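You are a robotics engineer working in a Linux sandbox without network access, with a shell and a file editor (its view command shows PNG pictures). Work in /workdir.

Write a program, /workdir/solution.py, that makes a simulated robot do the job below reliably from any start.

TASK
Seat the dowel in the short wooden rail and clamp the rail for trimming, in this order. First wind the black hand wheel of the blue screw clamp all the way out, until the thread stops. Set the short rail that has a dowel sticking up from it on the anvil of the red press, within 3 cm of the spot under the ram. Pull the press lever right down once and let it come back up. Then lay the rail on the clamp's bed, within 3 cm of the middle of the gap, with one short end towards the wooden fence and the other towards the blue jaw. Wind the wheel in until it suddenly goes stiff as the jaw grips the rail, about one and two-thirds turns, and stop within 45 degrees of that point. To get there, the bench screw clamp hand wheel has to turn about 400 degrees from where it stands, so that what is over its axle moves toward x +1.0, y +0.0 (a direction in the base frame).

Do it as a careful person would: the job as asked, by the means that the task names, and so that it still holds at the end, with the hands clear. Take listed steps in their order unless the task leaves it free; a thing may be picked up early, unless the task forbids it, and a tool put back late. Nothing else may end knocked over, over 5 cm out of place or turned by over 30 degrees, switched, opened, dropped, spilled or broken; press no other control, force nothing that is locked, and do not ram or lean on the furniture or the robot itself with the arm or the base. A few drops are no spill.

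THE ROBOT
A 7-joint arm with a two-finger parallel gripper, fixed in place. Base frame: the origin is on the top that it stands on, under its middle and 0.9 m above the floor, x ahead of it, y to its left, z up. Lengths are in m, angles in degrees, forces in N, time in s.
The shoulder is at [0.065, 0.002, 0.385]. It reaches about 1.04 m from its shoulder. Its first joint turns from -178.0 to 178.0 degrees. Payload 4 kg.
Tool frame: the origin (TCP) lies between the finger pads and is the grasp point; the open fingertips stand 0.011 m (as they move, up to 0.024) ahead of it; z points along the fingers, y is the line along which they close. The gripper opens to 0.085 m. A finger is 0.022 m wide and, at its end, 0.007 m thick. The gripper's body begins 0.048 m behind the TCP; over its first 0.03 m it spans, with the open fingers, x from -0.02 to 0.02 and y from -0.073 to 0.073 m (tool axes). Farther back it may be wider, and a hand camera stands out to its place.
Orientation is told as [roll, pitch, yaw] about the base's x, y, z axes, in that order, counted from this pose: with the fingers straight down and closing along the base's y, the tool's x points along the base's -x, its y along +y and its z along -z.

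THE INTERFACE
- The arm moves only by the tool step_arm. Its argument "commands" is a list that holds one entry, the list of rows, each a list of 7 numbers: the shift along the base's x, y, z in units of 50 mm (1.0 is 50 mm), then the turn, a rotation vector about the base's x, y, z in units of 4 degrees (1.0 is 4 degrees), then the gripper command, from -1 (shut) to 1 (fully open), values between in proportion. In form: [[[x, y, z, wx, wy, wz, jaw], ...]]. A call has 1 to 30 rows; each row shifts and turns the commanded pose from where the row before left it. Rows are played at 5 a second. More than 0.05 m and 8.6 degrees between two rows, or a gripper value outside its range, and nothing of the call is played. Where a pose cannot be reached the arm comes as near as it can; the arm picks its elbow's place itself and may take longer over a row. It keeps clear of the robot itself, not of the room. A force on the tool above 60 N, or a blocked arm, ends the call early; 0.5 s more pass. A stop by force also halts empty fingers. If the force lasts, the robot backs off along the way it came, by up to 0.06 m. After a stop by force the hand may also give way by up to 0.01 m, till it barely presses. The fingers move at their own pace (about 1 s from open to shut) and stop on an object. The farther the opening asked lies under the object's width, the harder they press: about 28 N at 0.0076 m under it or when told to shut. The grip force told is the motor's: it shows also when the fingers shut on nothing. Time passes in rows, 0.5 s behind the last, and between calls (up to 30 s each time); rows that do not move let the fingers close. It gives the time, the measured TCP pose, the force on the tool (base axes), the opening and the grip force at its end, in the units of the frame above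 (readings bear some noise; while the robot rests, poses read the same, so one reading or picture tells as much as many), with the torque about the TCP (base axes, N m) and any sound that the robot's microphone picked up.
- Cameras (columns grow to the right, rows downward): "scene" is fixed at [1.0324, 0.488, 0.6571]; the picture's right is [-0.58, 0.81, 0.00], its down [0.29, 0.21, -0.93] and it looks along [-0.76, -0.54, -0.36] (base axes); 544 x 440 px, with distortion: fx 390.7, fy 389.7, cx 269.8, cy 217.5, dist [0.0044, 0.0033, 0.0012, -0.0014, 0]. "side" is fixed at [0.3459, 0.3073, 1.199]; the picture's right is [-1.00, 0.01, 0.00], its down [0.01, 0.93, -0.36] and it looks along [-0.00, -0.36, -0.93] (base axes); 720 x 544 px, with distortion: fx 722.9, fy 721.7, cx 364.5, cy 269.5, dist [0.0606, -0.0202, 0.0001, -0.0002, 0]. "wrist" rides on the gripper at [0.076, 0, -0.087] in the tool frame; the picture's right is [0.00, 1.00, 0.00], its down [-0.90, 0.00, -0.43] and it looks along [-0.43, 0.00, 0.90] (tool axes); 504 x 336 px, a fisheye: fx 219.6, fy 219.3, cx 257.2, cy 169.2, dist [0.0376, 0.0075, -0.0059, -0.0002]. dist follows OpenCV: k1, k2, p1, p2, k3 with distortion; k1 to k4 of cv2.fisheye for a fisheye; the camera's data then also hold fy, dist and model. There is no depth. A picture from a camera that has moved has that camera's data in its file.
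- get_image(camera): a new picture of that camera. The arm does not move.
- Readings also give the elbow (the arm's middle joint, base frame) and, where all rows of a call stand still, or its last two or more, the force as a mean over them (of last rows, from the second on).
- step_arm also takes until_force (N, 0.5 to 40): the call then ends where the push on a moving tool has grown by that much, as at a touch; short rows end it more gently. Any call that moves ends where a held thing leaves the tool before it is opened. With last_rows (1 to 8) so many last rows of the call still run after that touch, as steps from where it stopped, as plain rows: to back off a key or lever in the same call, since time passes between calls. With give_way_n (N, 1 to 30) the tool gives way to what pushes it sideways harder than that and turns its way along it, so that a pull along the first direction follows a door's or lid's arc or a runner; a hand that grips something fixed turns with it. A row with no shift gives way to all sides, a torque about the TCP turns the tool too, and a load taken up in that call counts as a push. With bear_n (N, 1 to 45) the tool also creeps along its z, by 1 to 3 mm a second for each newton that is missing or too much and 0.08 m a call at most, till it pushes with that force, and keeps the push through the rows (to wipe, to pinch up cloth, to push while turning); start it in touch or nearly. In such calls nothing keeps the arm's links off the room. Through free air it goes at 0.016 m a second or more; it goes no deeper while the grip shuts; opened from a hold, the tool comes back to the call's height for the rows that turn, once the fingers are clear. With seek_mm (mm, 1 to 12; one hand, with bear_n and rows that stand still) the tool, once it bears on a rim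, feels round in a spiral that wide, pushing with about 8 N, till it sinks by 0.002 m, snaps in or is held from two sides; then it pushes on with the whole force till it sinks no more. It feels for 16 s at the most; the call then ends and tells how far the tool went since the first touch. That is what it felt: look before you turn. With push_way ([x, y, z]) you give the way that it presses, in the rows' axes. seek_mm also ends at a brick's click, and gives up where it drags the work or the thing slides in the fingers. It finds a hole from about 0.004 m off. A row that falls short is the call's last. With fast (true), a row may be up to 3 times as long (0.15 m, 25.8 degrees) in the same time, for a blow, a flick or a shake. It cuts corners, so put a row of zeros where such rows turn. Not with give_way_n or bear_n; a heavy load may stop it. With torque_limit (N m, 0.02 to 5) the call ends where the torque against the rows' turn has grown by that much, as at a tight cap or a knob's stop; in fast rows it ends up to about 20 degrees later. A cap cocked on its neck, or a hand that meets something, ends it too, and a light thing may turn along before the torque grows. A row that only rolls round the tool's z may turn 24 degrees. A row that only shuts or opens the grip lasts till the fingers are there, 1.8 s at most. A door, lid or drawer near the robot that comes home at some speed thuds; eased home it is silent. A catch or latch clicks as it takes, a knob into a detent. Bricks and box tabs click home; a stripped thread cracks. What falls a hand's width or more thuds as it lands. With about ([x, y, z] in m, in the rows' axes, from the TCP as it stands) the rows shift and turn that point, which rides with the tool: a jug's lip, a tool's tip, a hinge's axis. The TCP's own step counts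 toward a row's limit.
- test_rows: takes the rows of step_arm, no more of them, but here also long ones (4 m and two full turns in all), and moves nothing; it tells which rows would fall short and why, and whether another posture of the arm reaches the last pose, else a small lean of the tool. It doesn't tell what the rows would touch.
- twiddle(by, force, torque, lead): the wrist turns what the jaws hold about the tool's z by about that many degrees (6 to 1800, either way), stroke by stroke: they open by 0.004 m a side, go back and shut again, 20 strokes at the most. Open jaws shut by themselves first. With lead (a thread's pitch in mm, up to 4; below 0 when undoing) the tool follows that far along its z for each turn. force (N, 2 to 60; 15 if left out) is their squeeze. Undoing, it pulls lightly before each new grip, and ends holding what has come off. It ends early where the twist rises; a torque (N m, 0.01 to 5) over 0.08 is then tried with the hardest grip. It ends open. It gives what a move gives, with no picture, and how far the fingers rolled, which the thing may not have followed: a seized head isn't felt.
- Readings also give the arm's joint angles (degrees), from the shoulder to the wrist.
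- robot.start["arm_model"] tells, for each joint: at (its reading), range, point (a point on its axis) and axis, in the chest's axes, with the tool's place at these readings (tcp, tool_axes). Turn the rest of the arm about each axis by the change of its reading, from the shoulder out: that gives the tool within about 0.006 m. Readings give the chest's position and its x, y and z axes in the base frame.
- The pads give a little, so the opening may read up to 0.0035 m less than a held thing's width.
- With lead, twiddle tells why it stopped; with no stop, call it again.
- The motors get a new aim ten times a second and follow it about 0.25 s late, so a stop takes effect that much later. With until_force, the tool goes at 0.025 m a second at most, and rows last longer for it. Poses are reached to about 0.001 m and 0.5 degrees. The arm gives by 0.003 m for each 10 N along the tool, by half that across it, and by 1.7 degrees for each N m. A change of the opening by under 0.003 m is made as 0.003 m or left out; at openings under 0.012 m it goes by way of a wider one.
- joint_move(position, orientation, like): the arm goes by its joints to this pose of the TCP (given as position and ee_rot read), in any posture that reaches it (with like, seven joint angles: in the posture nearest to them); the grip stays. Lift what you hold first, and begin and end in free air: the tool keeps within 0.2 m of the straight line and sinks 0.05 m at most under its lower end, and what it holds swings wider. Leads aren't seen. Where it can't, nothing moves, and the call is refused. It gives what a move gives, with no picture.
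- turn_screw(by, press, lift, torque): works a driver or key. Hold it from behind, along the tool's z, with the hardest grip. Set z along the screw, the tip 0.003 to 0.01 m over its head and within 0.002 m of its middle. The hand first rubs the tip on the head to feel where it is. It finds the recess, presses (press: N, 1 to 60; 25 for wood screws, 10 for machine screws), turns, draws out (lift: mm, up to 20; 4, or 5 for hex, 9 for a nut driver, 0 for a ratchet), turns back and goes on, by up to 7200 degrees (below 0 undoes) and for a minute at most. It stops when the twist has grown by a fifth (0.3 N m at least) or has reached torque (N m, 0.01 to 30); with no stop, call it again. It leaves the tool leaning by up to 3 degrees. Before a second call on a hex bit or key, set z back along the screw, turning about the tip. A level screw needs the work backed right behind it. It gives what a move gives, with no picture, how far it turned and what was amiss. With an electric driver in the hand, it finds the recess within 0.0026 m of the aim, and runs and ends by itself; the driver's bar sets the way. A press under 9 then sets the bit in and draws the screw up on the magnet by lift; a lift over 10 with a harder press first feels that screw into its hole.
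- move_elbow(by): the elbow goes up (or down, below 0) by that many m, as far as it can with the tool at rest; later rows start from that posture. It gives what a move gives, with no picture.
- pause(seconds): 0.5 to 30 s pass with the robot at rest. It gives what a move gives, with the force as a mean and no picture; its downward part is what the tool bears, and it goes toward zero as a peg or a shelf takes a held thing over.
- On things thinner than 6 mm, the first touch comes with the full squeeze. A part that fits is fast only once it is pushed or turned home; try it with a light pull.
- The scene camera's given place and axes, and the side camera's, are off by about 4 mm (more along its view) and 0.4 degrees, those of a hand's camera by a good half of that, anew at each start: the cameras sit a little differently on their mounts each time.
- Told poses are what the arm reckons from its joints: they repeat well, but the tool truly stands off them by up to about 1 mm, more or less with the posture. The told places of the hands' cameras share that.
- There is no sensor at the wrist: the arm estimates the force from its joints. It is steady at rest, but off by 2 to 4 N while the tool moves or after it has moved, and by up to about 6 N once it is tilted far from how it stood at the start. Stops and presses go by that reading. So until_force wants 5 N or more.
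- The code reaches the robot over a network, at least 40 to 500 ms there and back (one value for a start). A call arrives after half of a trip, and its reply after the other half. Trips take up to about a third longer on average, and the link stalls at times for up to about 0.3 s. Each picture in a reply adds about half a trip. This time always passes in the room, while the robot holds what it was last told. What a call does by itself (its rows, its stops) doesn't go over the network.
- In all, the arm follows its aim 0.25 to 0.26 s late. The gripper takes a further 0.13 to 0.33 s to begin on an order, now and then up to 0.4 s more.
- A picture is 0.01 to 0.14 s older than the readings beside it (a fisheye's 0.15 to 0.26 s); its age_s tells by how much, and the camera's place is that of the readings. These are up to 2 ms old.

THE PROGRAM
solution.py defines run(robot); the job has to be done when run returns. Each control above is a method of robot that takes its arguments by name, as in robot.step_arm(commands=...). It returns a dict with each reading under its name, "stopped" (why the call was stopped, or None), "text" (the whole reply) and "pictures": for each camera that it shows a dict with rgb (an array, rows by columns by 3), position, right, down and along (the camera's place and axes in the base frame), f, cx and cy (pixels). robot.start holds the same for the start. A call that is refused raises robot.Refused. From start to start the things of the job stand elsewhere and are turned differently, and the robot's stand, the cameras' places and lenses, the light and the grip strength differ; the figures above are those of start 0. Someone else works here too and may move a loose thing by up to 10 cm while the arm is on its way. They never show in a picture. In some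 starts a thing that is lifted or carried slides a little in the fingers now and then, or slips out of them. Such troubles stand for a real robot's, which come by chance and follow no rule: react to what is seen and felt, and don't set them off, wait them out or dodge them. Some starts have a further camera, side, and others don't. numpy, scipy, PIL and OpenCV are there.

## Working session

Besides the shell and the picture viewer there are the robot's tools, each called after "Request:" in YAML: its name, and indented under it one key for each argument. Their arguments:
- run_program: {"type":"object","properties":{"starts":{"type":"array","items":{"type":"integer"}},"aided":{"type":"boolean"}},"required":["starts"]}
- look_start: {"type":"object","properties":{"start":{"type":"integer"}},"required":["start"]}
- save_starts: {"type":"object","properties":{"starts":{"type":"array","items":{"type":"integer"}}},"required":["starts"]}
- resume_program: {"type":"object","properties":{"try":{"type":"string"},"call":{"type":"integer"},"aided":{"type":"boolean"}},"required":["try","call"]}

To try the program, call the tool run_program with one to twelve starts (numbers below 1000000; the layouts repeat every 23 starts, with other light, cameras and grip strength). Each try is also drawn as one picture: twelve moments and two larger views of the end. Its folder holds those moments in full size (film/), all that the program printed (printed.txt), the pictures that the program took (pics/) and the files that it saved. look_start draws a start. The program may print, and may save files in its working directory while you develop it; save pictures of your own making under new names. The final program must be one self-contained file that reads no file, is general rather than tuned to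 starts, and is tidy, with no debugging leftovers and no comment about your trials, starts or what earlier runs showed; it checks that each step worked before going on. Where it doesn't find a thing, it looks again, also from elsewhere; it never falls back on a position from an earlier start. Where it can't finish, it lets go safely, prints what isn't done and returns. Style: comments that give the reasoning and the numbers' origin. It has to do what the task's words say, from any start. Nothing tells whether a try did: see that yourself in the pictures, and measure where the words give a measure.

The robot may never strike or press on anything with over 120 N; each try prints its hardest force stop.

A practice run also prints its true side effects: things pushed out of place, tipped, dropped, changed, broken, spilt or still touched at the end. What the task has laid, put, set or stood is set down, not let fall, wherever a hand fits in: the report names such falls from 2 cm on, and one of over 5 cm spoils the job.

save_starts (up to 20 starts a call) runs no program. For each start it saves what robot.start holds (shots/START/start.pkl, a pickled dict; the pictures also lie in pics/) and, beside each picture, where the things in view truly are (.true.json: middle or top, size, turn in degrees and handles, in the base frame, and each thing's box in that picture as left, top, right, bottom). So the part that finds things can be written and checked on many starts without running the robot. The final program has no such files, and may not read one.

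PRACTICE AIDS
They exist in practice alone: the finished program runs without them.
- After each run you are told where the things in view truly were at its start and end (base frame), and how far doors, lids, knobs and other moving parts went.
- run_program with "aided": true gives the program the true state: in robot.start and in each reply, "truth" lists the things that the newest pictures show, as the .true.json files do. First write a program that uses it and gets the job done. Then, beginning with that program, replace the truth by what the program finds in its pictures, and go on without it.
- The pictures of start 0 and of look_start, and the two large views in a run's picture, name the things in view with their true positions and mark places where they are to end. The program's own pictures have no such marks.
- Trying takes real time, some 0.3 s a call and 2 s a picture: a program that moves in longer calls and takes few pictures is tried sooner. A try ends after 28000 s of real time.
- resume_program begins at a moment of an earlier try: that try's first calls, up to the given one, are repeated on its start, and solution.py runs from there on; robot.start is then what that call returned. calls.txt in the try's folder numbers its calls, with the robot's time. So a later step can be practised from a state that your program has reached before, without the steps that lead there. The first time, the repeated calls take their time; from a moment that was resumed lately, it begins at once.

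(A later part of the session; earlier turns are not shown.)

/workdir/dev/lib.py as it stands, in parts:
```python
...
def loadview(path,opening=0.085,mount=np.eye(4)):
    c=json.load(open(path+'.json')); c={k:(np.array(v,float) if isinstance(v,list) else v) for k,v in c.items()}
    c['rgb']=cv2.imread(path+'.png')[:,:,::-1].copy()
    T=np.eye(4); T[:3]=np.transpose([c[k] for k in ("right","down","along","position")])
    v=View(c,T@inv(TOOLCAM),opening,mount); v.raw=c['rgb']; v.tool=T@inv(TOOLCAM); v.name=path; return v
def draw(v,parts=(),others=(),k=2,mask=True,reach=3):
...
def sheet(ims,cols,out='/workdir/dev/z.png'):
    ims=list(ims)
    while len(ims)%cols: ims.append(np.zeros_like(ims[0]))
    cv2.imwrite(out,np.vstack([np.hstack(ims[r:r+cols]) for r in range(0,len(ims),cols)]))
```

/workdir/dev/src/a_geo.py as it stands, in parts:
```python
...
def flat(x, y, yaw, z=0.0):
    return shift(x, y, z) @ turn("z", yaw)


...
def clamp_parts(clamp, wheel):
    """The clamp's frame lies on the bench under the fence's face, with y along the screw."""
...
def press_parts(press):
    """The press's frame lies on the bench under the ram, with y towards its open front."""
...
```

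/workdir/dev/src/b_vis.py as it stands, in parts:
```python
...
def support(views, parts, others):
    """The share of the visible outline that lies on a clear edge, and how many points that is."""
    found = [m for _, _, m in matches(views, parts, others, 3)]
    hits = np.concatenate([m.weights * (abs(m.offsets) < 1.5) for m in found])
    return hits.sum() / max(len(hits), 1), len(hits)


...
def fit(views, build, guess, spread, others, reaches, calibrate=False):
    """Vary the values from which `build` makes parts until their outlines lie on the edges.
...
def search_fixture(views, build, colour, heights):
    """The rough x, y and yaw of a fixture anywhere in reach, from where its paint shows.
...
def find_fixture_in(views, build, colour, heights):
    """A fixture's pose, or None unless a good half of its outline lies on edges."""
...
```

Request:
run_program:
  starts: [3,5,6,7,11,12]
  aided: true

```text
start 3: the program ran to its end; ended at 428 s after 229 calls; force stops 0; side effects: none; picture: runs/012_start3/film.png
truly, at the start (base frame, m): bench screw clamp hand wheel middle [0.11, 0.311, 0.04], turned to 400.0 degrees (shut 0.0, open 1800.0); rail with a started dowel middle [0.371, 0.383, 0.015], turned 135.0 degrees; press anvil top [0.509, 0.339, 0.03], turned -135.0 degrees; dowel press lever middle [0.506, 0.272, 0.348], turned to -0.0 degrees (shut 0.0, open 100.0); clamp bed top [0.329, 0.095, 0.018], turned -135.0 degrees
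truly, at the end (base frame, m): bench screw clamp hand wheel middle [0.116, 0.311, 0.045], turned to 603.9 degrees (shut 0.0, open 1800.0); rail with a started dowel middle [0.336, 0.102, 0.033], turned 135.0 degrees; press anvil top [0.509, 0.339, 0.03], turned -135.0 degrees; dowel press lever middle [0.506, 0.272, 0.348], turned to -0.0 degrees (shut 0.0, open 100.0); clamp bed top [0.329, 0.095, 0.018], turned -135.0 degrees; bench screw clamp jaw middle [0.249, 0.175, 0.039], slid to 0.0134 (shut 0.0, open 0.04); beech dowel middle [0.336, 0.102, 0.039], slid to 0.016 (shut 0.0, open 0.016); dowel press ram middle [0.509, 0.339, 0.22], slid to 0.0 (shut 0.0, open 0.056); pine block with wet glue on its edge middle [0.495, -0.071, 0.019], turned 45.0 degrees; plain pine block middle [0.566, -0.142, 0.019], turned 45.0 degrees
truly, parts that move: bench screw clamp hand wheel turns from 0 (shut) to 1800 (open) degrees: 400 at the start, -0 to 604.2 on the way, 603.9 at the end; dowel press lever turns from 0 (shut) to 100 (open) degrees: -0 at the start, -0 to 79.6 on the way, -0 at the end; dowel press ram slides from 0 (shut) to 56 (open) mm: -0 at the start, -0 to 44.6 on the way, 0 at the end; beech dowel slides from 0 (shut) to 16 (open) mm: 0 at the start, 0 to 16 on the way, 16 at the end; bench screw clamp jaw slides from 0 (shut) to 40 (open) mm: 8.9 at the start, 0 to 13.4 on the way, 13.4 at the end
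d 401.0 [0.1137, 0.3104, 0.0409] [-32.6, -12.2, -37.2] F [0.0, -2.1, -1.8] M [0.26, 0.31, 0.02] 0.0853 0.1 [68, 63, -14, 96, 10, 57, 53] 
  #214 step_ follow<swing_open<wind 401.9 [0.1137, 0.3104, 0.0412] [-32.6, -12.2, -37.1] F [0.0, -2.1, -2.1] M [0.22, 0.32, 0.01] 0.0853 0.1 [68, 63, -14, 96, 10, 58, 53] 
  #215 step_ follow<draw_back<wind 403.6 [0.1326, 0.3652, 0.1283] [-32.2, -12.0, -37.2] F [0.8, -1.2, -1.0] M [0.1, 0.33, -0.07] 0.0853 0.0 [67, 56, -16, 85, 9, 74, 54] 
  #216 joint swing_to<raise_elbow<wind 405.2 [0.1336, 0.3662, 0.1279] [-33.0, -12.5, -37.0] F [-0.7, -2.7, -0.4] M [0.43, 0.1, 0.04] 0.0853 0.0 [76, 56, 0, 84, -2, 75, 64] 
  #218 pic wrist [(' hand wheel', 603.9), ('arted dowel', ([0.336, 0.102, 0.033], 135.0, 0)), ('press lever', -0.0), ('beech dowel', 0.016), ('l press ram', 0.0)]
  == read_wheel 600 counted 616
  #219 step_ follow<travel<find_rail 409.7 [0.3167, 0.1204, 0.1496] [0.1, -14.8, -44.7] F [0.2, -1.1, -1.1] M [0.32, 0.37, 0.18] 0.0853 0.1 [56, 29, 20, 140, 25, 12, 73] 
  #220 joint swing_to<raise_elbow<travel 412.2 [0.317, 0.1213, 0.1498] [-0.3, -14.9, -45.0] F [0.3, -1.7, -1.3] M [0.47, 0.2, 0.01] 0.0853 0.1 [41, 28, 0, 139, 51, 19, 44] 
  #222 pic wrist [(' hand wheel', 603.9), ('arted dowel', ([0.336, 0.102, 0.033], 135.0, 0)), ('press lever', -0.0), ('beech dowel', 0.016), ('l press ram', 0.0)]
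  == see_rail False ([0.3312, 0.1071, 0.018], np.float64(45.2), np.float64(0.0))
  #223 step_ follow<travel<find_rail 417.9 [0.2599, 0.1775, 0.14] [0.5, -30.2, -45.0] F [-0.6, -1.4, -1.3] M [0.19, 0.26, 0.01] 0.0853 0.0 [76, 37, 4, 135, 50, 32, 14] 
  #225 pic wrist [(' hand wheel', 603.9), ('arted dowel', ([0.336, 0.102, 0.033], 135.0, 0)), ('press lever', -0.0), ('beech dowel', 0.016), ('l press ram', 0.0)]
  == see_rail False ([0.3312, 0.1071, 0.018], np.float64(45.2), np.float64(0.0))
  #226 step_ follow<travel<find_rail 424.2 [0.2967, 0.1427, 0.2002] [-0.2, 0.1, -44.7] F [0.6, -2.2, -0.3] M [0.39, 0.02, 0.05] 0.0853 0.1 [2, 22, -37, 133, 25, 32, 77] 
  #227 joint swing_to<raise_elbow<travel 426.6 [0.2957, 0.1422, 0.2] [0.0, -0.2, -44.8] F [0.3, -1.9, -0.8] M [0.46, 0.02, 0.05] 0.0853 0.1 [29, 18, -2, 134, 2, 28, 102] 
  #229 pic wrist [(' hand wheel', 603.9), ('arted dowel', ([0.336, 0.102, 0.033], 135.0, 0)), ('press lever', -0.0), ('beech dowel', 0.016), ('l press ram', 0.0)]
  == see_rail True ([0.3354, 0.1028, 0.018], np.float64(45.3), np.float64(0.0))
The rail is clamped; the wheel went stiff after 600 degrees.
Done.

start 5: the program ran to its end; ended at 556 s after 273 calls; force stops 0; side effects: none; picture: runs/012_start5/film.png
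truly, at the start (base frame, m): bench screw clamp hand wheel middle [0.11, 0.311, 0.04], turned to 400.0 degrees (shut 0.0, open 1800.0); rail with a started dowel middle [0.568, 0.488, 0.015], turned 135.0 degrees; press anvil top [0.509, 0.339, 0.03], turned -135.0 degrees; dowel press lever middle [0.506, 0.272, 0.348], turned to -0.0 degrees (shut 0.0, open 100.0); clamp bed top [0.329, 0.095, 0.018], turned -135.0 degrees; tile levelling wedge middle [0.454, -0.225, 0.516], turned -138.0 degrees; top left screw drawer middle [0.467, -0.261, 0.598], slid to 0.0 (shut 0.0, open 0.125); mending plate middle [0.46, -0.227, 0.436], turned -136.0 degrees; second left screw drawer middle [0.467, -0.261, 0.525], slid to 0.0 (shut 0.0, open 0.125); mending plate middle [0.434, -0.249, 0.436], turned -136.0 degrees; brass cabinet knob middle [0.375, -0.288, 0.521], turned -117.0 degrees; third left screw drawer middle [0.467, -0.261, 0.452], slid to 0.0 (shut 0.0, open 0.125)
truly, at the end (base frame, m): bench screw clamp hand wheel middle [0.116, 0.311, 0.045], turned to 603.9 degrees (shut 0.0, open 1800.0); rail with a started dowel middle [0.335, 0.101, 0.033], turned 135.0 degrees; press anvil top [0.509, 0.339, 0.03], turned -135.0 degrees; dowel press lever middle [0.506, 0.272, 0.348], turned to -0.0 degrees (shut 0.0, open 100.0); clamp bed top [0.329, 0.095, 0.018], turned -135.0 degrees; beech dowel middle [0.335, 0.101, 0.039], slid to 0.016 (shut 0.0, open 0.016); bench screw clamp jaw middle [0.249, 0.175, 0.039], slid to 0.0134 (shut 0.0, open 0.04); pine block with wet glue on its edge middle [0.495, -0.071, 0.019], turned 45.0 degrees; dowel press ram middle [0.509, 0.339, 0.22], slid to 0.0 (shut 0.0, open 0.056); plain pine block middle [0.566, -0.142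, 0.019], turned 45.0 degrees
truly, parts that move: bench screw clamp hand wheel turns from 0 (shut) to 1800 (open) degrees: 400 at the start, 0 to 603.9 on the way, 603.9 at the end; dowel press lever turns from 0 (shut) to 100 (open) degrees: -0 at the start, -0 to 79.6 on the way, -0 at the end; top left screw drawer slides from 0 (shut) to 125 (open) mm: 0 at the start, 0 to 0 on the way, 0 at the end; second left screw drawer slides from 0 (shut) to 125 (open) mm: 0 at the start, 0 to 0 on the way, 0 at the end; third left screw drawer slides from 0 (shut) to 125 (open) mm: 0 at the start, 0 to 0 on the way, 0 at the end; dowel press ram slides from 0 (shut) to 56 (open) mm: -0 at the start, -0 to 44.6 on the way, 0 at the end; beech dowel slides from 0 (shut) to 16 (open) mm: 0 at the start, 0 to 16 on the way, 16 at the end; bench screw clamp jaw slides from 0 (shut) to 40 (open) mm: 8.9 at the start, 0 to 13.4 on the way, 13.4 at the end
3.6 [0.1151, 0.3119, 0.0435] [-57.2, -7.9, -32.4] F [-0.2, 3.4, 1.8] M [-0.2, 0.2, 0.14] 0.0695 26.8 [62, 79, -18, 72, 7, 88, 63] 
  #259 step_ follow<stroke<wind 534.7 [0.1151, 0.3117, 0.0436] [-53.0, -8.8, -33.0] F [0.7, 2.8, 0.8] M [-0.12, 0.3, -0.01] 0.0695 26.8 [63, 76, -18, 76, 8, 83, 62] 
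  #260 step_ follow<stroke<wind 535.8 [0.1152, 0.3116, 0.0437] [-49.4, -9.5, -33.6] F [2.1, 3.9, 0.7] M [-0.1, 0.45, 0.13] 0.0695 27.1 [63, 74, -18, 80, 8, 78, 60] 
  #261 step_ follow<stroke<wind 536.9 [0.1152, 0.3114, 0.0438] [-45.7, -10.2, -34.3] F [3.0, 3.5, 0.3] M [-0.25, 0.61, 0.1] 0.0695 26.8 [64, 71, -18, 83, 9, 74, 58] 
  #262 step_ follow<stroke<wind 538.0 [0.1151, 0.3113, 0.0439] [-42.8, -10.7, -34.8] F [4.1, 4.9, -2.1] M [-0.68, 0.84, -0.11] 0.0695 27.1 [65, 69, -16, 86, 8, 70, 58] 
  #263 step_ follow<stroke<wind 539.1 [0.1146, 0.3107, 0.0433] [-39.9, -11.4, -35.4] F [4.0, 7.4, -1.0] M [-1.5, 1.18, -0.04] 0.07 26.9 [66, 67, -16, 89, 9, 67, 56] 
  #264 step_ follow<grip<wind 540.6 [0.1136, 0.3108, 0.0456] [-37.1, -11.9, -36.0] F [0.5, 2.1, 1.2] M [-0.21, 0.0, -0.16] 0.0852 0.1 [66, 65, -16, 92, 10, 64, 55] 
  #265 step_ follow<swing_open<wind 541.7 [0.1139, 0.3106, 0.0454] [-33.0, -12.8, -37.0] F [1.2, 2.5, -0.7] M [-0.47, 0.14, -0.27] 0.0852 0.0 [68, 63, -15, 95, 10, 59, 52] 
  #266 step_ follow<draw_back<wind 543.6 [0.1319, 0.3652, 0.1272] [-33.0, -12.7, -37.0] F [-1.7, 0.7, -0.5] M [-0.35, -0.22, -0.08] 0.0852 0.1 [67, 57, -16, 84, 9, 76, 54] 
  #267 joint swing_to<raise_elbow<wind 545.4 [0.1324, 0.3647, 0.1276] [-33.0, -12.8, -36.9] F [1.0, 0.8, -1.7] M [-0.39, 0.18, -0.25] 0.0852 0.1 [76, 56, 0, 84, -2, 75, 64] 
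  #269 pic wrist [(' hand wheel', 603.9), ('arted dowel', ([0.335, 0.101, 0.033], 135.0, 0)), ('press lever', -0.0), ('beech dowel', 0.016), ('l press ram', 0.0)]
  == read_wheel 600 counted 612
  #270 step_ follow<travel<find_rail 550.7 [0.3164, 0.12, 0.1501] [0.1, -14.6, -44.8] F [-0.2, 0.3, -0.2] M [-0.11, -0.02, -0.05] 0.0852 0.0 [56, 29, 20, 140, 25, 12, 73] 
  #271 joint swing_to<raise_elbow<travel 553.4 [0.3169, 0.1195, 0.1497] [-0.1, -14.9, -44.9] F [0.8, 1.3, 0.5] M [-0.38, 0.13, -0.13] 0.0852 0.2 [41, 28, 0, 139, 53, 19, 43] 
  #273 pic wrist [(' hand wheel', 603.9), ('arted dowel', ([0.335, 0.101, 0.033], 135.0, 0)), ('press lever', -0.0), ('beech dowel', 0.016), ('l press ram', 0.0)]
  == see_rail True ([0.3339, 0.1019, 0.018], np.float64(45.2), np.float64(0.0))
The rail is clamped; the wheel went stiff after 600 degrees.
Done.

start 6: the program ran to its end; ended at 495 s after 241 calls; force stops 0; side effects: none; picture: runs/012_start6/film.png
truly, at the start (base frame, m): bench screw clamp hand wheel middle [0.11, 0.311, 0.04], turned to 400.0 degrees (shut 0.0, open 1800.0); rail with a started dowel middle [0.41, 0.263, 0.015], turned 135.0 degrees; press anvil top [0.509, 0.339, 0.03], turned -135.0 degrees; dowel press lever middle [0.506, 0.272, 0.348], turned to -0.0 degrees (shut 0.0, open 100.0); clamp bed top [0.329, 0.095, 0.018], turned -135.0 degrees
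truly, at the end (base frame, m): bench screw clamp hand wheel middle [0.116, 0.311, 0.045], turned to 604.7 degrees (shut 0.0, open 1800.0); rail with a started dowel middle [0.335, 0.101, 0.033], turned 135.0 degrees; press anvil top [0.509, 0.339, 0.03], turned -135.0 degrees; dowel press lever middle [0.506, 0.272, 0.348], turned to -0.0 degrees (shut 0.0, open 100.0); clamp bed top [0.329, 0.095, 0.018], turned -135.0 degrees; beech dowel middle [0.335, 0.101, 0.039], slid to 0.016 (shut 0.0, open 0.016); bench screw clamp jaw middle [0.249, 0.175, 0.039], slid to 0.0134 (shut 0.0, open 0.04); pine block with wet glue on its edge middle [0.495, -0.071, 0.019], turned 45.0 degrees; dowel press ram middle [0.509, 0.339, 0.22], slid to 0.0 (shut 0.0, open 0.056); plain pine block middle [0.566, -0.142, 0.019], turned 45.0 degrees
truly, parts that move: bench screw clamp hand wheel turns from 0 (shut) to 1800 (open) degrees: 400 at the start, 0 to 604.7 on the way, 604.7 at the end; dowel press lever turns from 0 (shut) to 100 (open) degrees: -0 at the start, -0 to 79.7 on the way, -0 at the end; dowel press ram slides from 0 (shut) to 56 (open) mm: -0 at the start, -0 to 44.6 on the way, 0 at the end; beech dowel slides from 0 (shut) to 16 (open) mm: 0 at the start, 0 to 16 on the way, 16 at the end; bench screw clamp jaw slides from 0 (shut) to 40 (open) mm: 8.9 at the start, 0 to 13.4 on the way, 13.4 at the end
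ne
  #228 step_ follow<stroke<wind 475.2 [0.1146, 0.3109, 0.0426] [-40.9, -11.2, -35.5] F [-0.6, 3.8, 1.7] M [-0.35, 0.4, 0.01] 0.0695 38.8 [64, 68, -18, 88, 10, 68, 55] stopped in row 1: the torque grew by the amount asked; the commanded pose is now the measured one
  #229 step_ follow<stroke<wind 476.5 [0.1146, 0.3109, 0.0426] [-40.9, -11.2, -35.4] F [-1.1, 3.1, 2.1] M [-0.35, -0.29, 0.24] 0.0695 39.1 [64, 68, -18, 88, 10, 68, 55] stopped in row 1: the torque grew by the amount asked; the commanded pose is now the measured one
  #230 step_ follow<stroke<wind 477.8 [0.1146, 0.3109, 0.0426] [-41.2, -11.2, -35.4] F [0.7, 5.6, 2.3] M [-1.05, 0.24, 0.32] 0.0695 38.4 [64, 68, -18, 88, 10, 68, 55] stopped in row 1: the torque grew by the amount asked; the commanded pose is now the measured one
  #231 step_ follow<stroke<wind 478.9 [0.1145, 0.3109, 0.0425] [-40.2, -11.3, -35.5] F [1.0, 7.4, -9.1] M [-1.85, 1.52, 0.0] 0.0695 38.8 [64, 68, -18, 89, 11, 67, 55] 
  #232 step_ follow<grip<wind 480.4 [0.1158, 0.3105, 0.046] [-36.9, -12.0, -36.2] F [-0.7, 3.0, 1.2] M [-0.29, -0.2, 0.25] 0.0851 0.0 [65, 65, -17, 92, 12, 64, 53] 
  #233 step_ follow<swing_open<wind 481.5 [0.1156, 0.3099, 0.0464] [-32.6, -12.7, -37.2] F [-0.9, 2.2, 2.1] M [-0.17, -0.21, 0.03] 0.0851 0.0 [66, 63, -16, 96, 12, 59, 50] 
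  #234 step_ follow<draw_back<wind 483.4 [0.1336, 0.3648, 0.1285] [-32.6, -12.6, -37.1] F [-0.6, 1.8, 1.8] M [-0.09, -0.21, -0.03] 0.0851 0.0 [66, 57, -19, 84, 11, 75, 52] 
  #235 joint swing_to<raise_elbow<wind 485.3 [0.1329, 0.3656, 0.1279] [-33.2, -12.8, -36.5] F [-0.1, 1.7, 1.3] M [-0.2, -0.11, 0.19] 0.0851 0.1 [76, 56, -1, 84, -2, 75, 64] 
  #237 pic wrist [(' hand wheel', 604.7), ('arted dowel', ([0.335, 0.101, 0.033], 135.0, 0)), ('press lever', -0.0), ('beech dowel', 0.016), ('l press ram', 0.0)]
  == read_wheel 604 counted 612
  #238 step_ follow<travel<find_rail 490.6 [0.3159, 0.1192, 0.1497] [0.4, -14.5, -45.1] F [-0.5, 1.4, 0.7] M [-0.23, 0.1, -0.06] 0.0851 0.1 [56, 29, 20, 140, 25, 12, 72] 
  #239 joint swing_to<raise_elbow<travel 493.2 [0.3163, 0.1198, 0.15] [0.1, -14.9, -45.1] F [0.1, -0.6, 1.8] M [-0.01, 0.13, 0.08] 0.0851 0.1 [42, 28, 1, 139, 52, 18, 43] 
  #241 pic wrist [(' hand wheel', 604.7), ('arted dowel', ([0.335, 0.101, 0.033], 135.0, 0)), ('press lever', -0.0), ('beech dowel', 0.016), ('l press ram', 0.0)]
  == see_rail True ([0.3349, 0.101, 0.018], np.float64(45.4), np.float64(0.0))
The rail is clamped; the wheel went stiff after 604 degrees.
Done.

start 7: the program ran to its end; ended at 34 s after 15 calls; force stops 0; side effects: none; picture: runs/012_start7/film.png
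truly, at the start (base frame, m): bench screw clamp hand wheel middle [0.297, 0.142, 0.04], turned to 400.0 degrees (shut 0.0, open 1800.0); rail with a started dowel middle [0.636, 0.009, 0.015], turned 90.0 degrees; press anvil top [0.6, -0.12, 0.03], turned 180.0 degrees; dowel press lever middle [0.551, -0.165, 0.348], turned to -0.0 degrees (shut 0.0, open 100.0); clamp bed top [0.3, -0.165, 0.018], turned 180.0 degrees
truly, at the end (base frame, m): bench screw clamp hand wheel middle [0.297, 0.142, 0.04], turned to 400.0 degrees (shut 0.0, open 1800.0); rail with a started dowel middle [0.636, 0.009, 0.015], turned 90.0 degrees; press anvil top [0.6, -0.12, 0.03], turned 180.0 degrees; dowel press lever middle [0.551, -0.165, 0.348], turned to -0.0 degrees (shut 0.0, open 100.0); clamp bed top [0.3, -0.165, 0.018], turned 180.0 degrees
truly, parts that move: bench screw clamp hand wheel turns from 0 (shut) to 1800 (open) degrees: 400 at the start, 400 to 400 on the way, 400 at the end; dowel press lever turns from 0 (shut) to 100 (open) degrees: -0 at the start, -0 to -0 on the way, -0 at the end; dowel press ram slides from 0 (shut) to 56 (open) mm: -0 at the start, -0 to -0 on the way, -0 at the end
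  #1 step_ follow<grip<survey 1.6 [0.3669, 0.0856, 0.5762] [0.0, -0.1, 0.0] F [0.0, 0.1, 0.1] M [-0.02, 0.0, -0.02] 0.0853 0.1 [122, -19, 77, 75, 20, 108, 141] 
  #2 joint swing_to<survey<g 7.7 [0.4412, 0.0501, 0.5599] [-0.1, 0.0, -90.2] F [0.4, -0.7, -1.7] M [0.26, 0.1, 0.13] 0.0853 0.1 [9, 11, 3, 66, -1, 103, 83] 
  #4 pic wrist [(' hand wheel', 400.0), ('arted dowel', ([0.636, 0.009, 0.015], 90.0, 0)), ('press lever', -0.0), ('l press ram', -0.0)]
  #5 joint swing_to<survey<g 13.7 [0.351, 0.1617, 0.5604] [0.0, 0.0, -90.1] F [2.5, -0.5, -1.9] M [0.08, 0.33, 0.03] 0.0853 0.1 [23, 4, -6, 74, 0, 102, 61] 
  #7 pic wrist [(' hand wheel', 400.0), ('arted dowel', ([0.636, 0.009, 0.015], 90.0, 0)), ('press lever', -0.0)]
  #8 joint swing_to<survey<g 20.8 [0.501, -0.0994, 0.5601] [-0.1, 0.1, -90.2] F [0.4, -0.2, -0.4] M [0.05, 0.09, 0.04] 0.0853 0.1 [-12, 21, 1, 52, 0, 107, 103] 
  #10 pic wrist [(' hand wheel', 400.0), ('arted dowel', ([0.636, 0.009, 0.015], 90.0, 0)), ('press lever', -0.0), ('l press ram', -0.0)]
  #11 joint swing_to<survey<g 27.1 [0.3304, -0.0188, 0.5599] [0.0, 0.0, -90.1] F [1.5, -0.3, -2.2] M [0.19, 0.2, 0.12] 0.0853 0.1 [-8, -5, -3, 83, 0, 102, 94] 
  #13 pic wrist [(' hand wheel', 400.0), ('arted dowel', ([0.636, 0.009, 0.015], 90.0, 0)), ('press lever', -0.0), ('l press ram', -0.0)]
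Stopped: the press is not to be seen. Not done: find the clamp and the press; wind the wheel out; seat the dowel in the press; clamp the rail
  #14 step_ follow<grip<give_up 32.3 [0.3308, -0.0191, 0.5598] [-0.1, 0.0, -90.1] F [1.5, -0.3, -2.2] M [0.18, 0.19, 0.13] 0.0853 0.1 [-8, -5, -3, 83, 0, 102, 95] 
  #15 step_ follow<draw_back<give_up 34.0 [0.3307, -0.019, 0.6402] [-0.1, 0.0, -90.1] F [0.9, -0.3, -0.7] M [0.06, 0.16, 0.03] 0.0853 0.0 [-7, -1, -3, 64, 0, 117, 94]

start 11: the program ran to its end; ended at 20 s after 13 calls; force stops 0; side effects: none; picture: runs/012_start11/film.png
truly, at the start (base frame, m): bench screw clamp hand wheel middle [0.11, 0.311, 0.04], turned to 400.0 degrees (shut 0.0, open 1800.0); rail with a started dowel middle [0.593, 0.459, 0.015], turned 135.0 degrees; press anvil top [0.509, 0.339, 0.03], turned -135.0 degrees; dowel press lever middle [0.506, 0.272, 0.348], turned to -0.0 degrees (shut 0.0, open 100.0); clamp bed top [0.329, 0.095, 0.018], turned -135.0 degrees
truly, at the end (base frame, m): bench screw clamp hand wheel middle [0.11, 0.311, 0.04], turned to 400.0 degrees (shut 0.0, open 1800.0); rail with a started dowel middle [0.593, 0.459, 0.015], turned 135.0 degrees; press anvil top [0.509, 0.339, 0.03], turned -135.0 degrees; dowel press lever middle [0.506, 0.272, 0.348], turned to -0.0 degrees (shut 0.0, open 100.0); clamp bed top [0.329, 0.095, 0.018], turned -135.0 degrees
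truly, parts that move: bench screw clamp hand wheel turns from 0 (shut) to 1800 (open) degrees: 400 at the start, 400 to 400 on the way, 400 at the end; dowel press lever turns from 0 (shut) to 100 (open) degrees: -0 at the start, -0 to -0 on the way, -0 at the end; dowel press ram slides from 0 (shut) to 56 (open) mm: -0 at the start, -0 to -0 on the way, -0 at the end
  #1 step_ follow<grip<survey 1.4 [0.1904, 0.3244, 0.5501] [0.0, 0.0, 0.0] F [0.0, 0.0, 0.0] M [0.0, 0.0, 0.0] 0.0851 0.0 [71, 5, 4, 74, 0, 100, 112] 
  #2 joint swing_to<survey<g 4.0 [0.2733, 0.3482, 0.5595] [-0.1, -0.1, -44.9] F [-1.8, 0.0, 0.2] M [0.1, -0.26, 0.13] 0.0851 0.1 [57, 14, -2, 62, 0, 104, 76] 
  #4 pic wrist [(' hand wheel', 400.0), ('arted dowel', ([0.593, 0.459, 0.015], 135.0, 0)), ('press lever', -0.0), ('l press ram', -0.0)]
  #5 joint swing_to<survey<g 9.0 [0.4215, 0.2844, 0.5599] [-0.1, -0.1, -44.8] F [-1.1, 2.3, -0.1] M [-0.2, -0.11, -0.01] 0.0851 0.0 [38, 22, -1, 50, 0, 108, 97] 
  #7 pic wrist [(' hand wheel', 400.0), ('arted dowel', ([0.593, 0.459, 0.015], 135.0, 0)), ('press lever', -0.0), ('l press ram', -0.0)]
  #8 joint swing_to<survey<g 14.3 [0.2443, 0.2203, 0.5602] [0.0, -0.1, -44.7] F [0.5, -0.2, 0.6] M [0.16, 0.03, -0.06] 0.0851 0.0 [43, -3, -6, 81, 0, 102, 86] 
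  #10 pic wrist [(' hand wheel', 400.0), ('arted dowel', ([0.593, 0.459, 0.015], 135.0, 0)), ('press lever', -0.0), ('l press ram', -0.0)]
Stopped: the press is not to be seen. Not done: find the clamp and the press; wind the wheel out; seat the dowel in the press; clamp the rail
  #11 step_ follow<grip<give_up 18.2 [0.2447, 0.2207, 0.56] [-0.1, -0.1, -44.8] F [0.4, -0.2, 0.2] M [0.14, 0.03, -0.09] 0.0851 0.0 [43, -2, -6, 81, 0, 102, 86] 
  #12 step_ follow<draw_back<give_up 19.6 [0.2446, 0.2207, 0.6397] [0.0, -0.1, -44.8] F [-0.9, 1.0, -0.9] M [-0.11, -0.2, -0.12] 0.0851 0.0 [43, 1, -7, 61, 0, 117, 85]

start 12: the program ran to its end; ended at 514 s after 256 calls; force stops 0; side effects: none; picture: runs/012_start12/film.png
truly, at the start (base frame, m): bench screw clamp hand wheel middle [0.297, 0.142, 0.04], turned to 400.0 degrees (shut 0.0, open 1800.0); rail with a started dowel middle [0.475, 0.035, 0.015], turned 90.0 degrees; press anvil top [0.6, -0.12, 0.03], turned 180.0 degrees; dowel press lever middle [0.551, -0.165, 0.348], turned to -0.0 degrees (shut 0.0, open 100.0); clamp bed top [0.3, -0.165, 0.018], turned 180.0 degrees; mending plate middle [0.164, -0.485, 0.436], turned 179.0 degrees; top left screw drawer middle [0.146, -0.515, 0.598], slid to 0.0 (shut 0.0, open 0.125); second left screw drawer middle [0.146, -0.515, 0.525], slid to 0.0 (shut 0.0, open 0.125); mending plate middle [0.131, -0.483, 0.436], turned 179.0 degrees; brass cabinet knob middle [0.061, -0.469, 0.521], turned -162.0 degrees; third left screw drawer middle [0.146, -0.515, 0.452], slid to 0.0 (shut 0.0, open 0.125); lag screw middle [0.164, -0.485, 0.369], turned 177.0 degrees; magnetic catch middle [0.052, -0.462, 0.441], turned 179.0 degrees; lag screw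 middle [0.128, -0.485, 0.369], turned -178.0 degrees; bottom left screw drawer middle [0.146, -0.515, 0.379], slid to 0.0 (shut 0.0, open 0.125); hex nut middle [0.068, -0.464, 0.367], turned -169.0 degrees
truly, at the end (base frame, m): bench screw clamp hand wheel middle [0.301, 0.138, 0.045], turned to 604.0 degrees (shut 0.0, open 1800.0); rail with a started dowel middle [0.308, -0.165, 0.033], turned 90.0 degrees; press anvil top [0.6, -0.12, 0.03], turned 180.0 degrees; dowel press lever middle [0.551, -0.165, 0.348], turned to -0.0 degrees (shut 0.0, open 100.0); clamp bed top [0.3, -0.165, 0.018], turned 180.0 degrees; bench screw clamp jaw middle [0.3, -0.053, 0.039], slid to 0.0134 (shut 0.0, open 0.04); beech dowel middle [0.308, -0.165, 0.039], slid to 0.016 (shut 0.0, open 0.016); dowel press ram middle [0.6, -0.12, 0.22], slid to 0.0 (shut 0.0, open 0.056); pine block with wet glue on its edge middle [0.3, -0.4, 0.019], turned 0.0 degrees; plain pine block middle [0.3, -0.5, 0.019], turned 0.0 degrees
truly, parts that move: bench screw clamp hand wheel turns from 0 (shut) to 1800 (open) degrees: 400 at the start, -0 to 604 on the way, 604 at the end; dowel press lever turns from 0 (shut) to 100 (open) degrees: -0 at the start, -0 to 79.4 on the way, -0 at the end; top left screw drawer slides from 0 (shut) to 125 (open) mm: 0 at the start, 0 to 0 on the way, 0 at the end; second left screw drawer slides from 0 (shut) to 125 (open) mm: 0 at the start, 0 to 0 on the way, 0 at the end; third left screw drawer slides from 0 (shut) to 125 (open) mm: 0 at the start, 0 to 0 on the way, 0 at the end; bottom left screw drawer slides from 0 (shut) to 125 (open) mm: 0 at the start, 0 to 0 on the way, 0 at the end; dowel press ram slides from 0 (shut) to 56 (open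) mm: -0 at the start, -0 to 44.5 on the way, 0 at the end; beech dowel slides from 0 (shut) to 16 (open) mm: 0 at the start, 0 to 16 on the way, 16 at the end
0452] [-37.0, -12.6, -80.8] F [-1.2, 0.4, -2.1] M [-0.26, -0.09, -0.01] 0.0853 0.1 [20, 63, -13, 99, 11, 59, 56] 
  #241 step_ follow<swing_open<wind 484.9 [0.3013, 0.1428, 0.0455] [-32.7, -12.9, -81.8] F [-0.7, 1.5, -1.7] M [-0.43, -0.13, -0.07] 0.0853 0.0 [21, 61, -13, 103, 12, 53, 54] 
  #242 step_ follow<draw_back<wind 486.8 [0.3523, 0.1685, 0.1273] [-32.7, -12.9, -81.8] F [-2.6, -0.5, -3.2] M [-0.32, -0.32, -0.15] 0.0853 0.1 [21, 54, -14, 92, 9, 70, 57] 
  #243 joint swing_to<raise_elbow<wind 488.6 [0.3527, 0.1656, 0.128] [-33.0, -12.5, -81.7] F [-1.1, -0.9, -4.0] M [-0.26, 0.04, -0.13] 0.0853 0.0 [28, 53, -2, 92, 0, 70, 66] 
  #245 pic wrist [(' hand wheel', 604.0), ('arted dowel', ([0.308, -0.165, 0.033], 90.0, 0)), ('press lever', -0.0), ('beech dowel', 0.016), ('l press ram', 0.0)]
  == read_wheel 600 counted 612
  #246 step_ follow<travel<find_rail 493.6 [0.3097, -0.1377, 0.1497] [0.1, -14.9, -89.8] F [-1.9, 1.0, -1.7] M [-0.4, -0.34, -0.11] 0.0853 0.0 [3, 28, 22, 142, 29, 8, 77] 
  #247 joint swing_to<raise_elbow<travel 496.5 [0.31, -0.1376, 0.15] [-0.2, -15.1, -89.7] F [-3.8, 2.4, -1.9] M [-0.69, -0.51, 0.07] 0.0853 0.0 [-13, 28, 0, 141, 62, 17, 42] 
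  #249 pic wrist [(' hand wheel', 604.0), ('arted dowel', ([0.308, -0.165, 0.033], 90.0, 0)), ('press lever', -0.0), ('beech dowel', 0.016), ('l press ram', 0.0)]
  == see_rail False ([0.3102, -0.1579, 0.018], np.float64(0.6), np.float64(0.0))
  #250 step_ follow<travel<find_rail 502.6 [0.309, -0.0582, 0.1399] [0.3, -30.3, -89.8] F [-3.6, 1.1, -1.3] M [-0.33, -0.67, 0.1] 0.0853 0.1 [26, 37, 6, 141, 63, 28, 7] 
  #252 pic wrist [(' hand wheel', 604.0), ('arted dowel', ([0.308, -0.165, 0.033], 90.0, 0)), ('press lever', -0.0), ('beech dowel', 0.016), ('l press ram', 0.0)]
  == see_rail False ([0.3102, -0.1579, 0.018], np.float64(0.6), np.float64(0.0))
  #253 step_ follow<travel<find_rail 509.5 [0.3105, -0.1077, 0.2006] [0.0, 0.1, -89.8] F [-1.4, -0.1, -1.0] M [-0.17, -0.25, 0.05] 0.0853 0.0 [-56, 23, -41, 134, 28, 32, 83] 
  #254 joint swing_to<raise_elbow<travel 512.4 [0.3096, -0.1078, 0.1998] [-0.2, 0.1, -89.6] F [-2.0, 0.4, -2.1] M [-0.38, -0.24, -0.02] 0.0853 0.0 [-23, 17, 1, 135, 0, 28, 114] 
  #256 pic wrist [(' hand wheel', 604.0), ('arted dowel', ([0.308, -0.165, 0.033], 90.0, 0)), ('press lever', -0.0), ('beech dowel', 0.016), ('l press ram', 0.0)]
  == see_rail True ([0.31, -0.1633, 0.018], np.float64(0.2), np.float64(0.0))
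The rail is clamped; the wheel went stiff after 600 degrees.
Done.
```

```bash
cd /workdir/dev && cat > t13.py <<'E'
from lib import *
import sys
ims=[]
for run,press in (('012_start7',flat(.6,-.12,0)),('012_start11',flat(.509,.339,45))):
    fs=sorted(glob.glob(f'/workdir/runs/{run}/pics/*_wrist.json'))
    V=[loadview(f[:-5]) for f in fs]
    sc,rough=search_fixture(V[:1], lambda f: clamp_parts(f,400),'blue',[.05]); print('clamp',sc,rough,find_fixture_in(V[:1], lambda f: clamp_parts(f,400),'blue',[.05])[:2,3])
    for k in range(2,len(V)+1):
        sc,rough=search_fixture(V[:k],press_parts,'red',[0.025, 0.12, 0.23])
        v=fit(V[:k], lambda v: press_parts(flat(*v)), rough, (0.02, 0.02, 5), [], (8, 6, 4, 3, 2))
        print(run,k,round(sc,3),np.round(rough,3),v,support(V[:k],press_parts(flat(*v)),[]),[np.round(support([w],press_parts(press),[]),2) for w in V[:k]])
    ims+=[draw(w,press_parts(press),k=1,mask=False) for w in V[:4]]
sheet(ims,4)
E
python3 t13.py
```

```text
clamp 0.83326703 [np.float64(0.28400000000000003), np.float64(-0.216), -5] [ 0.3005 -0.2189]
012_start7 2 0.446 [   0.596   -0.192 -175.   ] [   0.6053   -0.2112 -180.6873] (np.float64(0.39900702640235003), 380) [array([  0.67, 158.  ]), array([  0.81, 151.  ])]
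012_start7 3 0.447 [   0.602   -0.192 -175.   ] [   0.6054   -0.2111 -180.7837] (np.float64(0.40854804243088566), 517) [array([  0.67, 158.  ]), array([  0.81, 151.  ]), array([  0.69, 134.  ])]
012_start7 4 0.511 [   0.644   -0.174 -140.   ] [   0.6513   -0.1781 -138.1131] (np.float64(0.20729198870930274), 812) [array([  0.67, 158.  ]), array([  0.81, 151.  ]), array([  0.69, 134.  ]), array([  0.79, 145.  ])]
012_start7 5 0.506 [   0.638   -0.174 -145.   ] [   0.644    -0.1868 -145.8887] (np.float64(0.21091717050775424), 1057) [array([  0.67, 158.  ]), array([  0.81, 151.  ]), array([  0.69, 134.  ]), array([  0.79, 145.  ]), array([  0.6, 152. ])]
clamp 0.7752489 [np.float64(0.362), np.float64(0.06), 45] [0.3648 0.0582]
012_start11 2 0.46 [   0.56    0.3  -125.  ] [   0.5725    0.279  -134.5508] (np.float64(0.4061975167840773), 408) [array([  0.66, 175.  ]), array([  0.86, 154.  ])]
012_start11 3 0.504 [   0.566    0.288 -120.   ] [   0.5715    0.2785 -134.813 ] (np.float64(0.43469310091491686), 620) [array([  0.66, 175.  ]), array([  0.86, 154.  ]), array([  0.74, 156.  ])]
012_start11 4 0.508 [   0.572    0.324 -100.   ] [  0.5833   0.3225 -99.0148] (np.float64(0.2887981918044371), 921) [array([  0.66, 175.  ]), array([  0.86, 154.  ]), array([  0.74, 156.  ]), array([  0.74, 152.  ])]
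```

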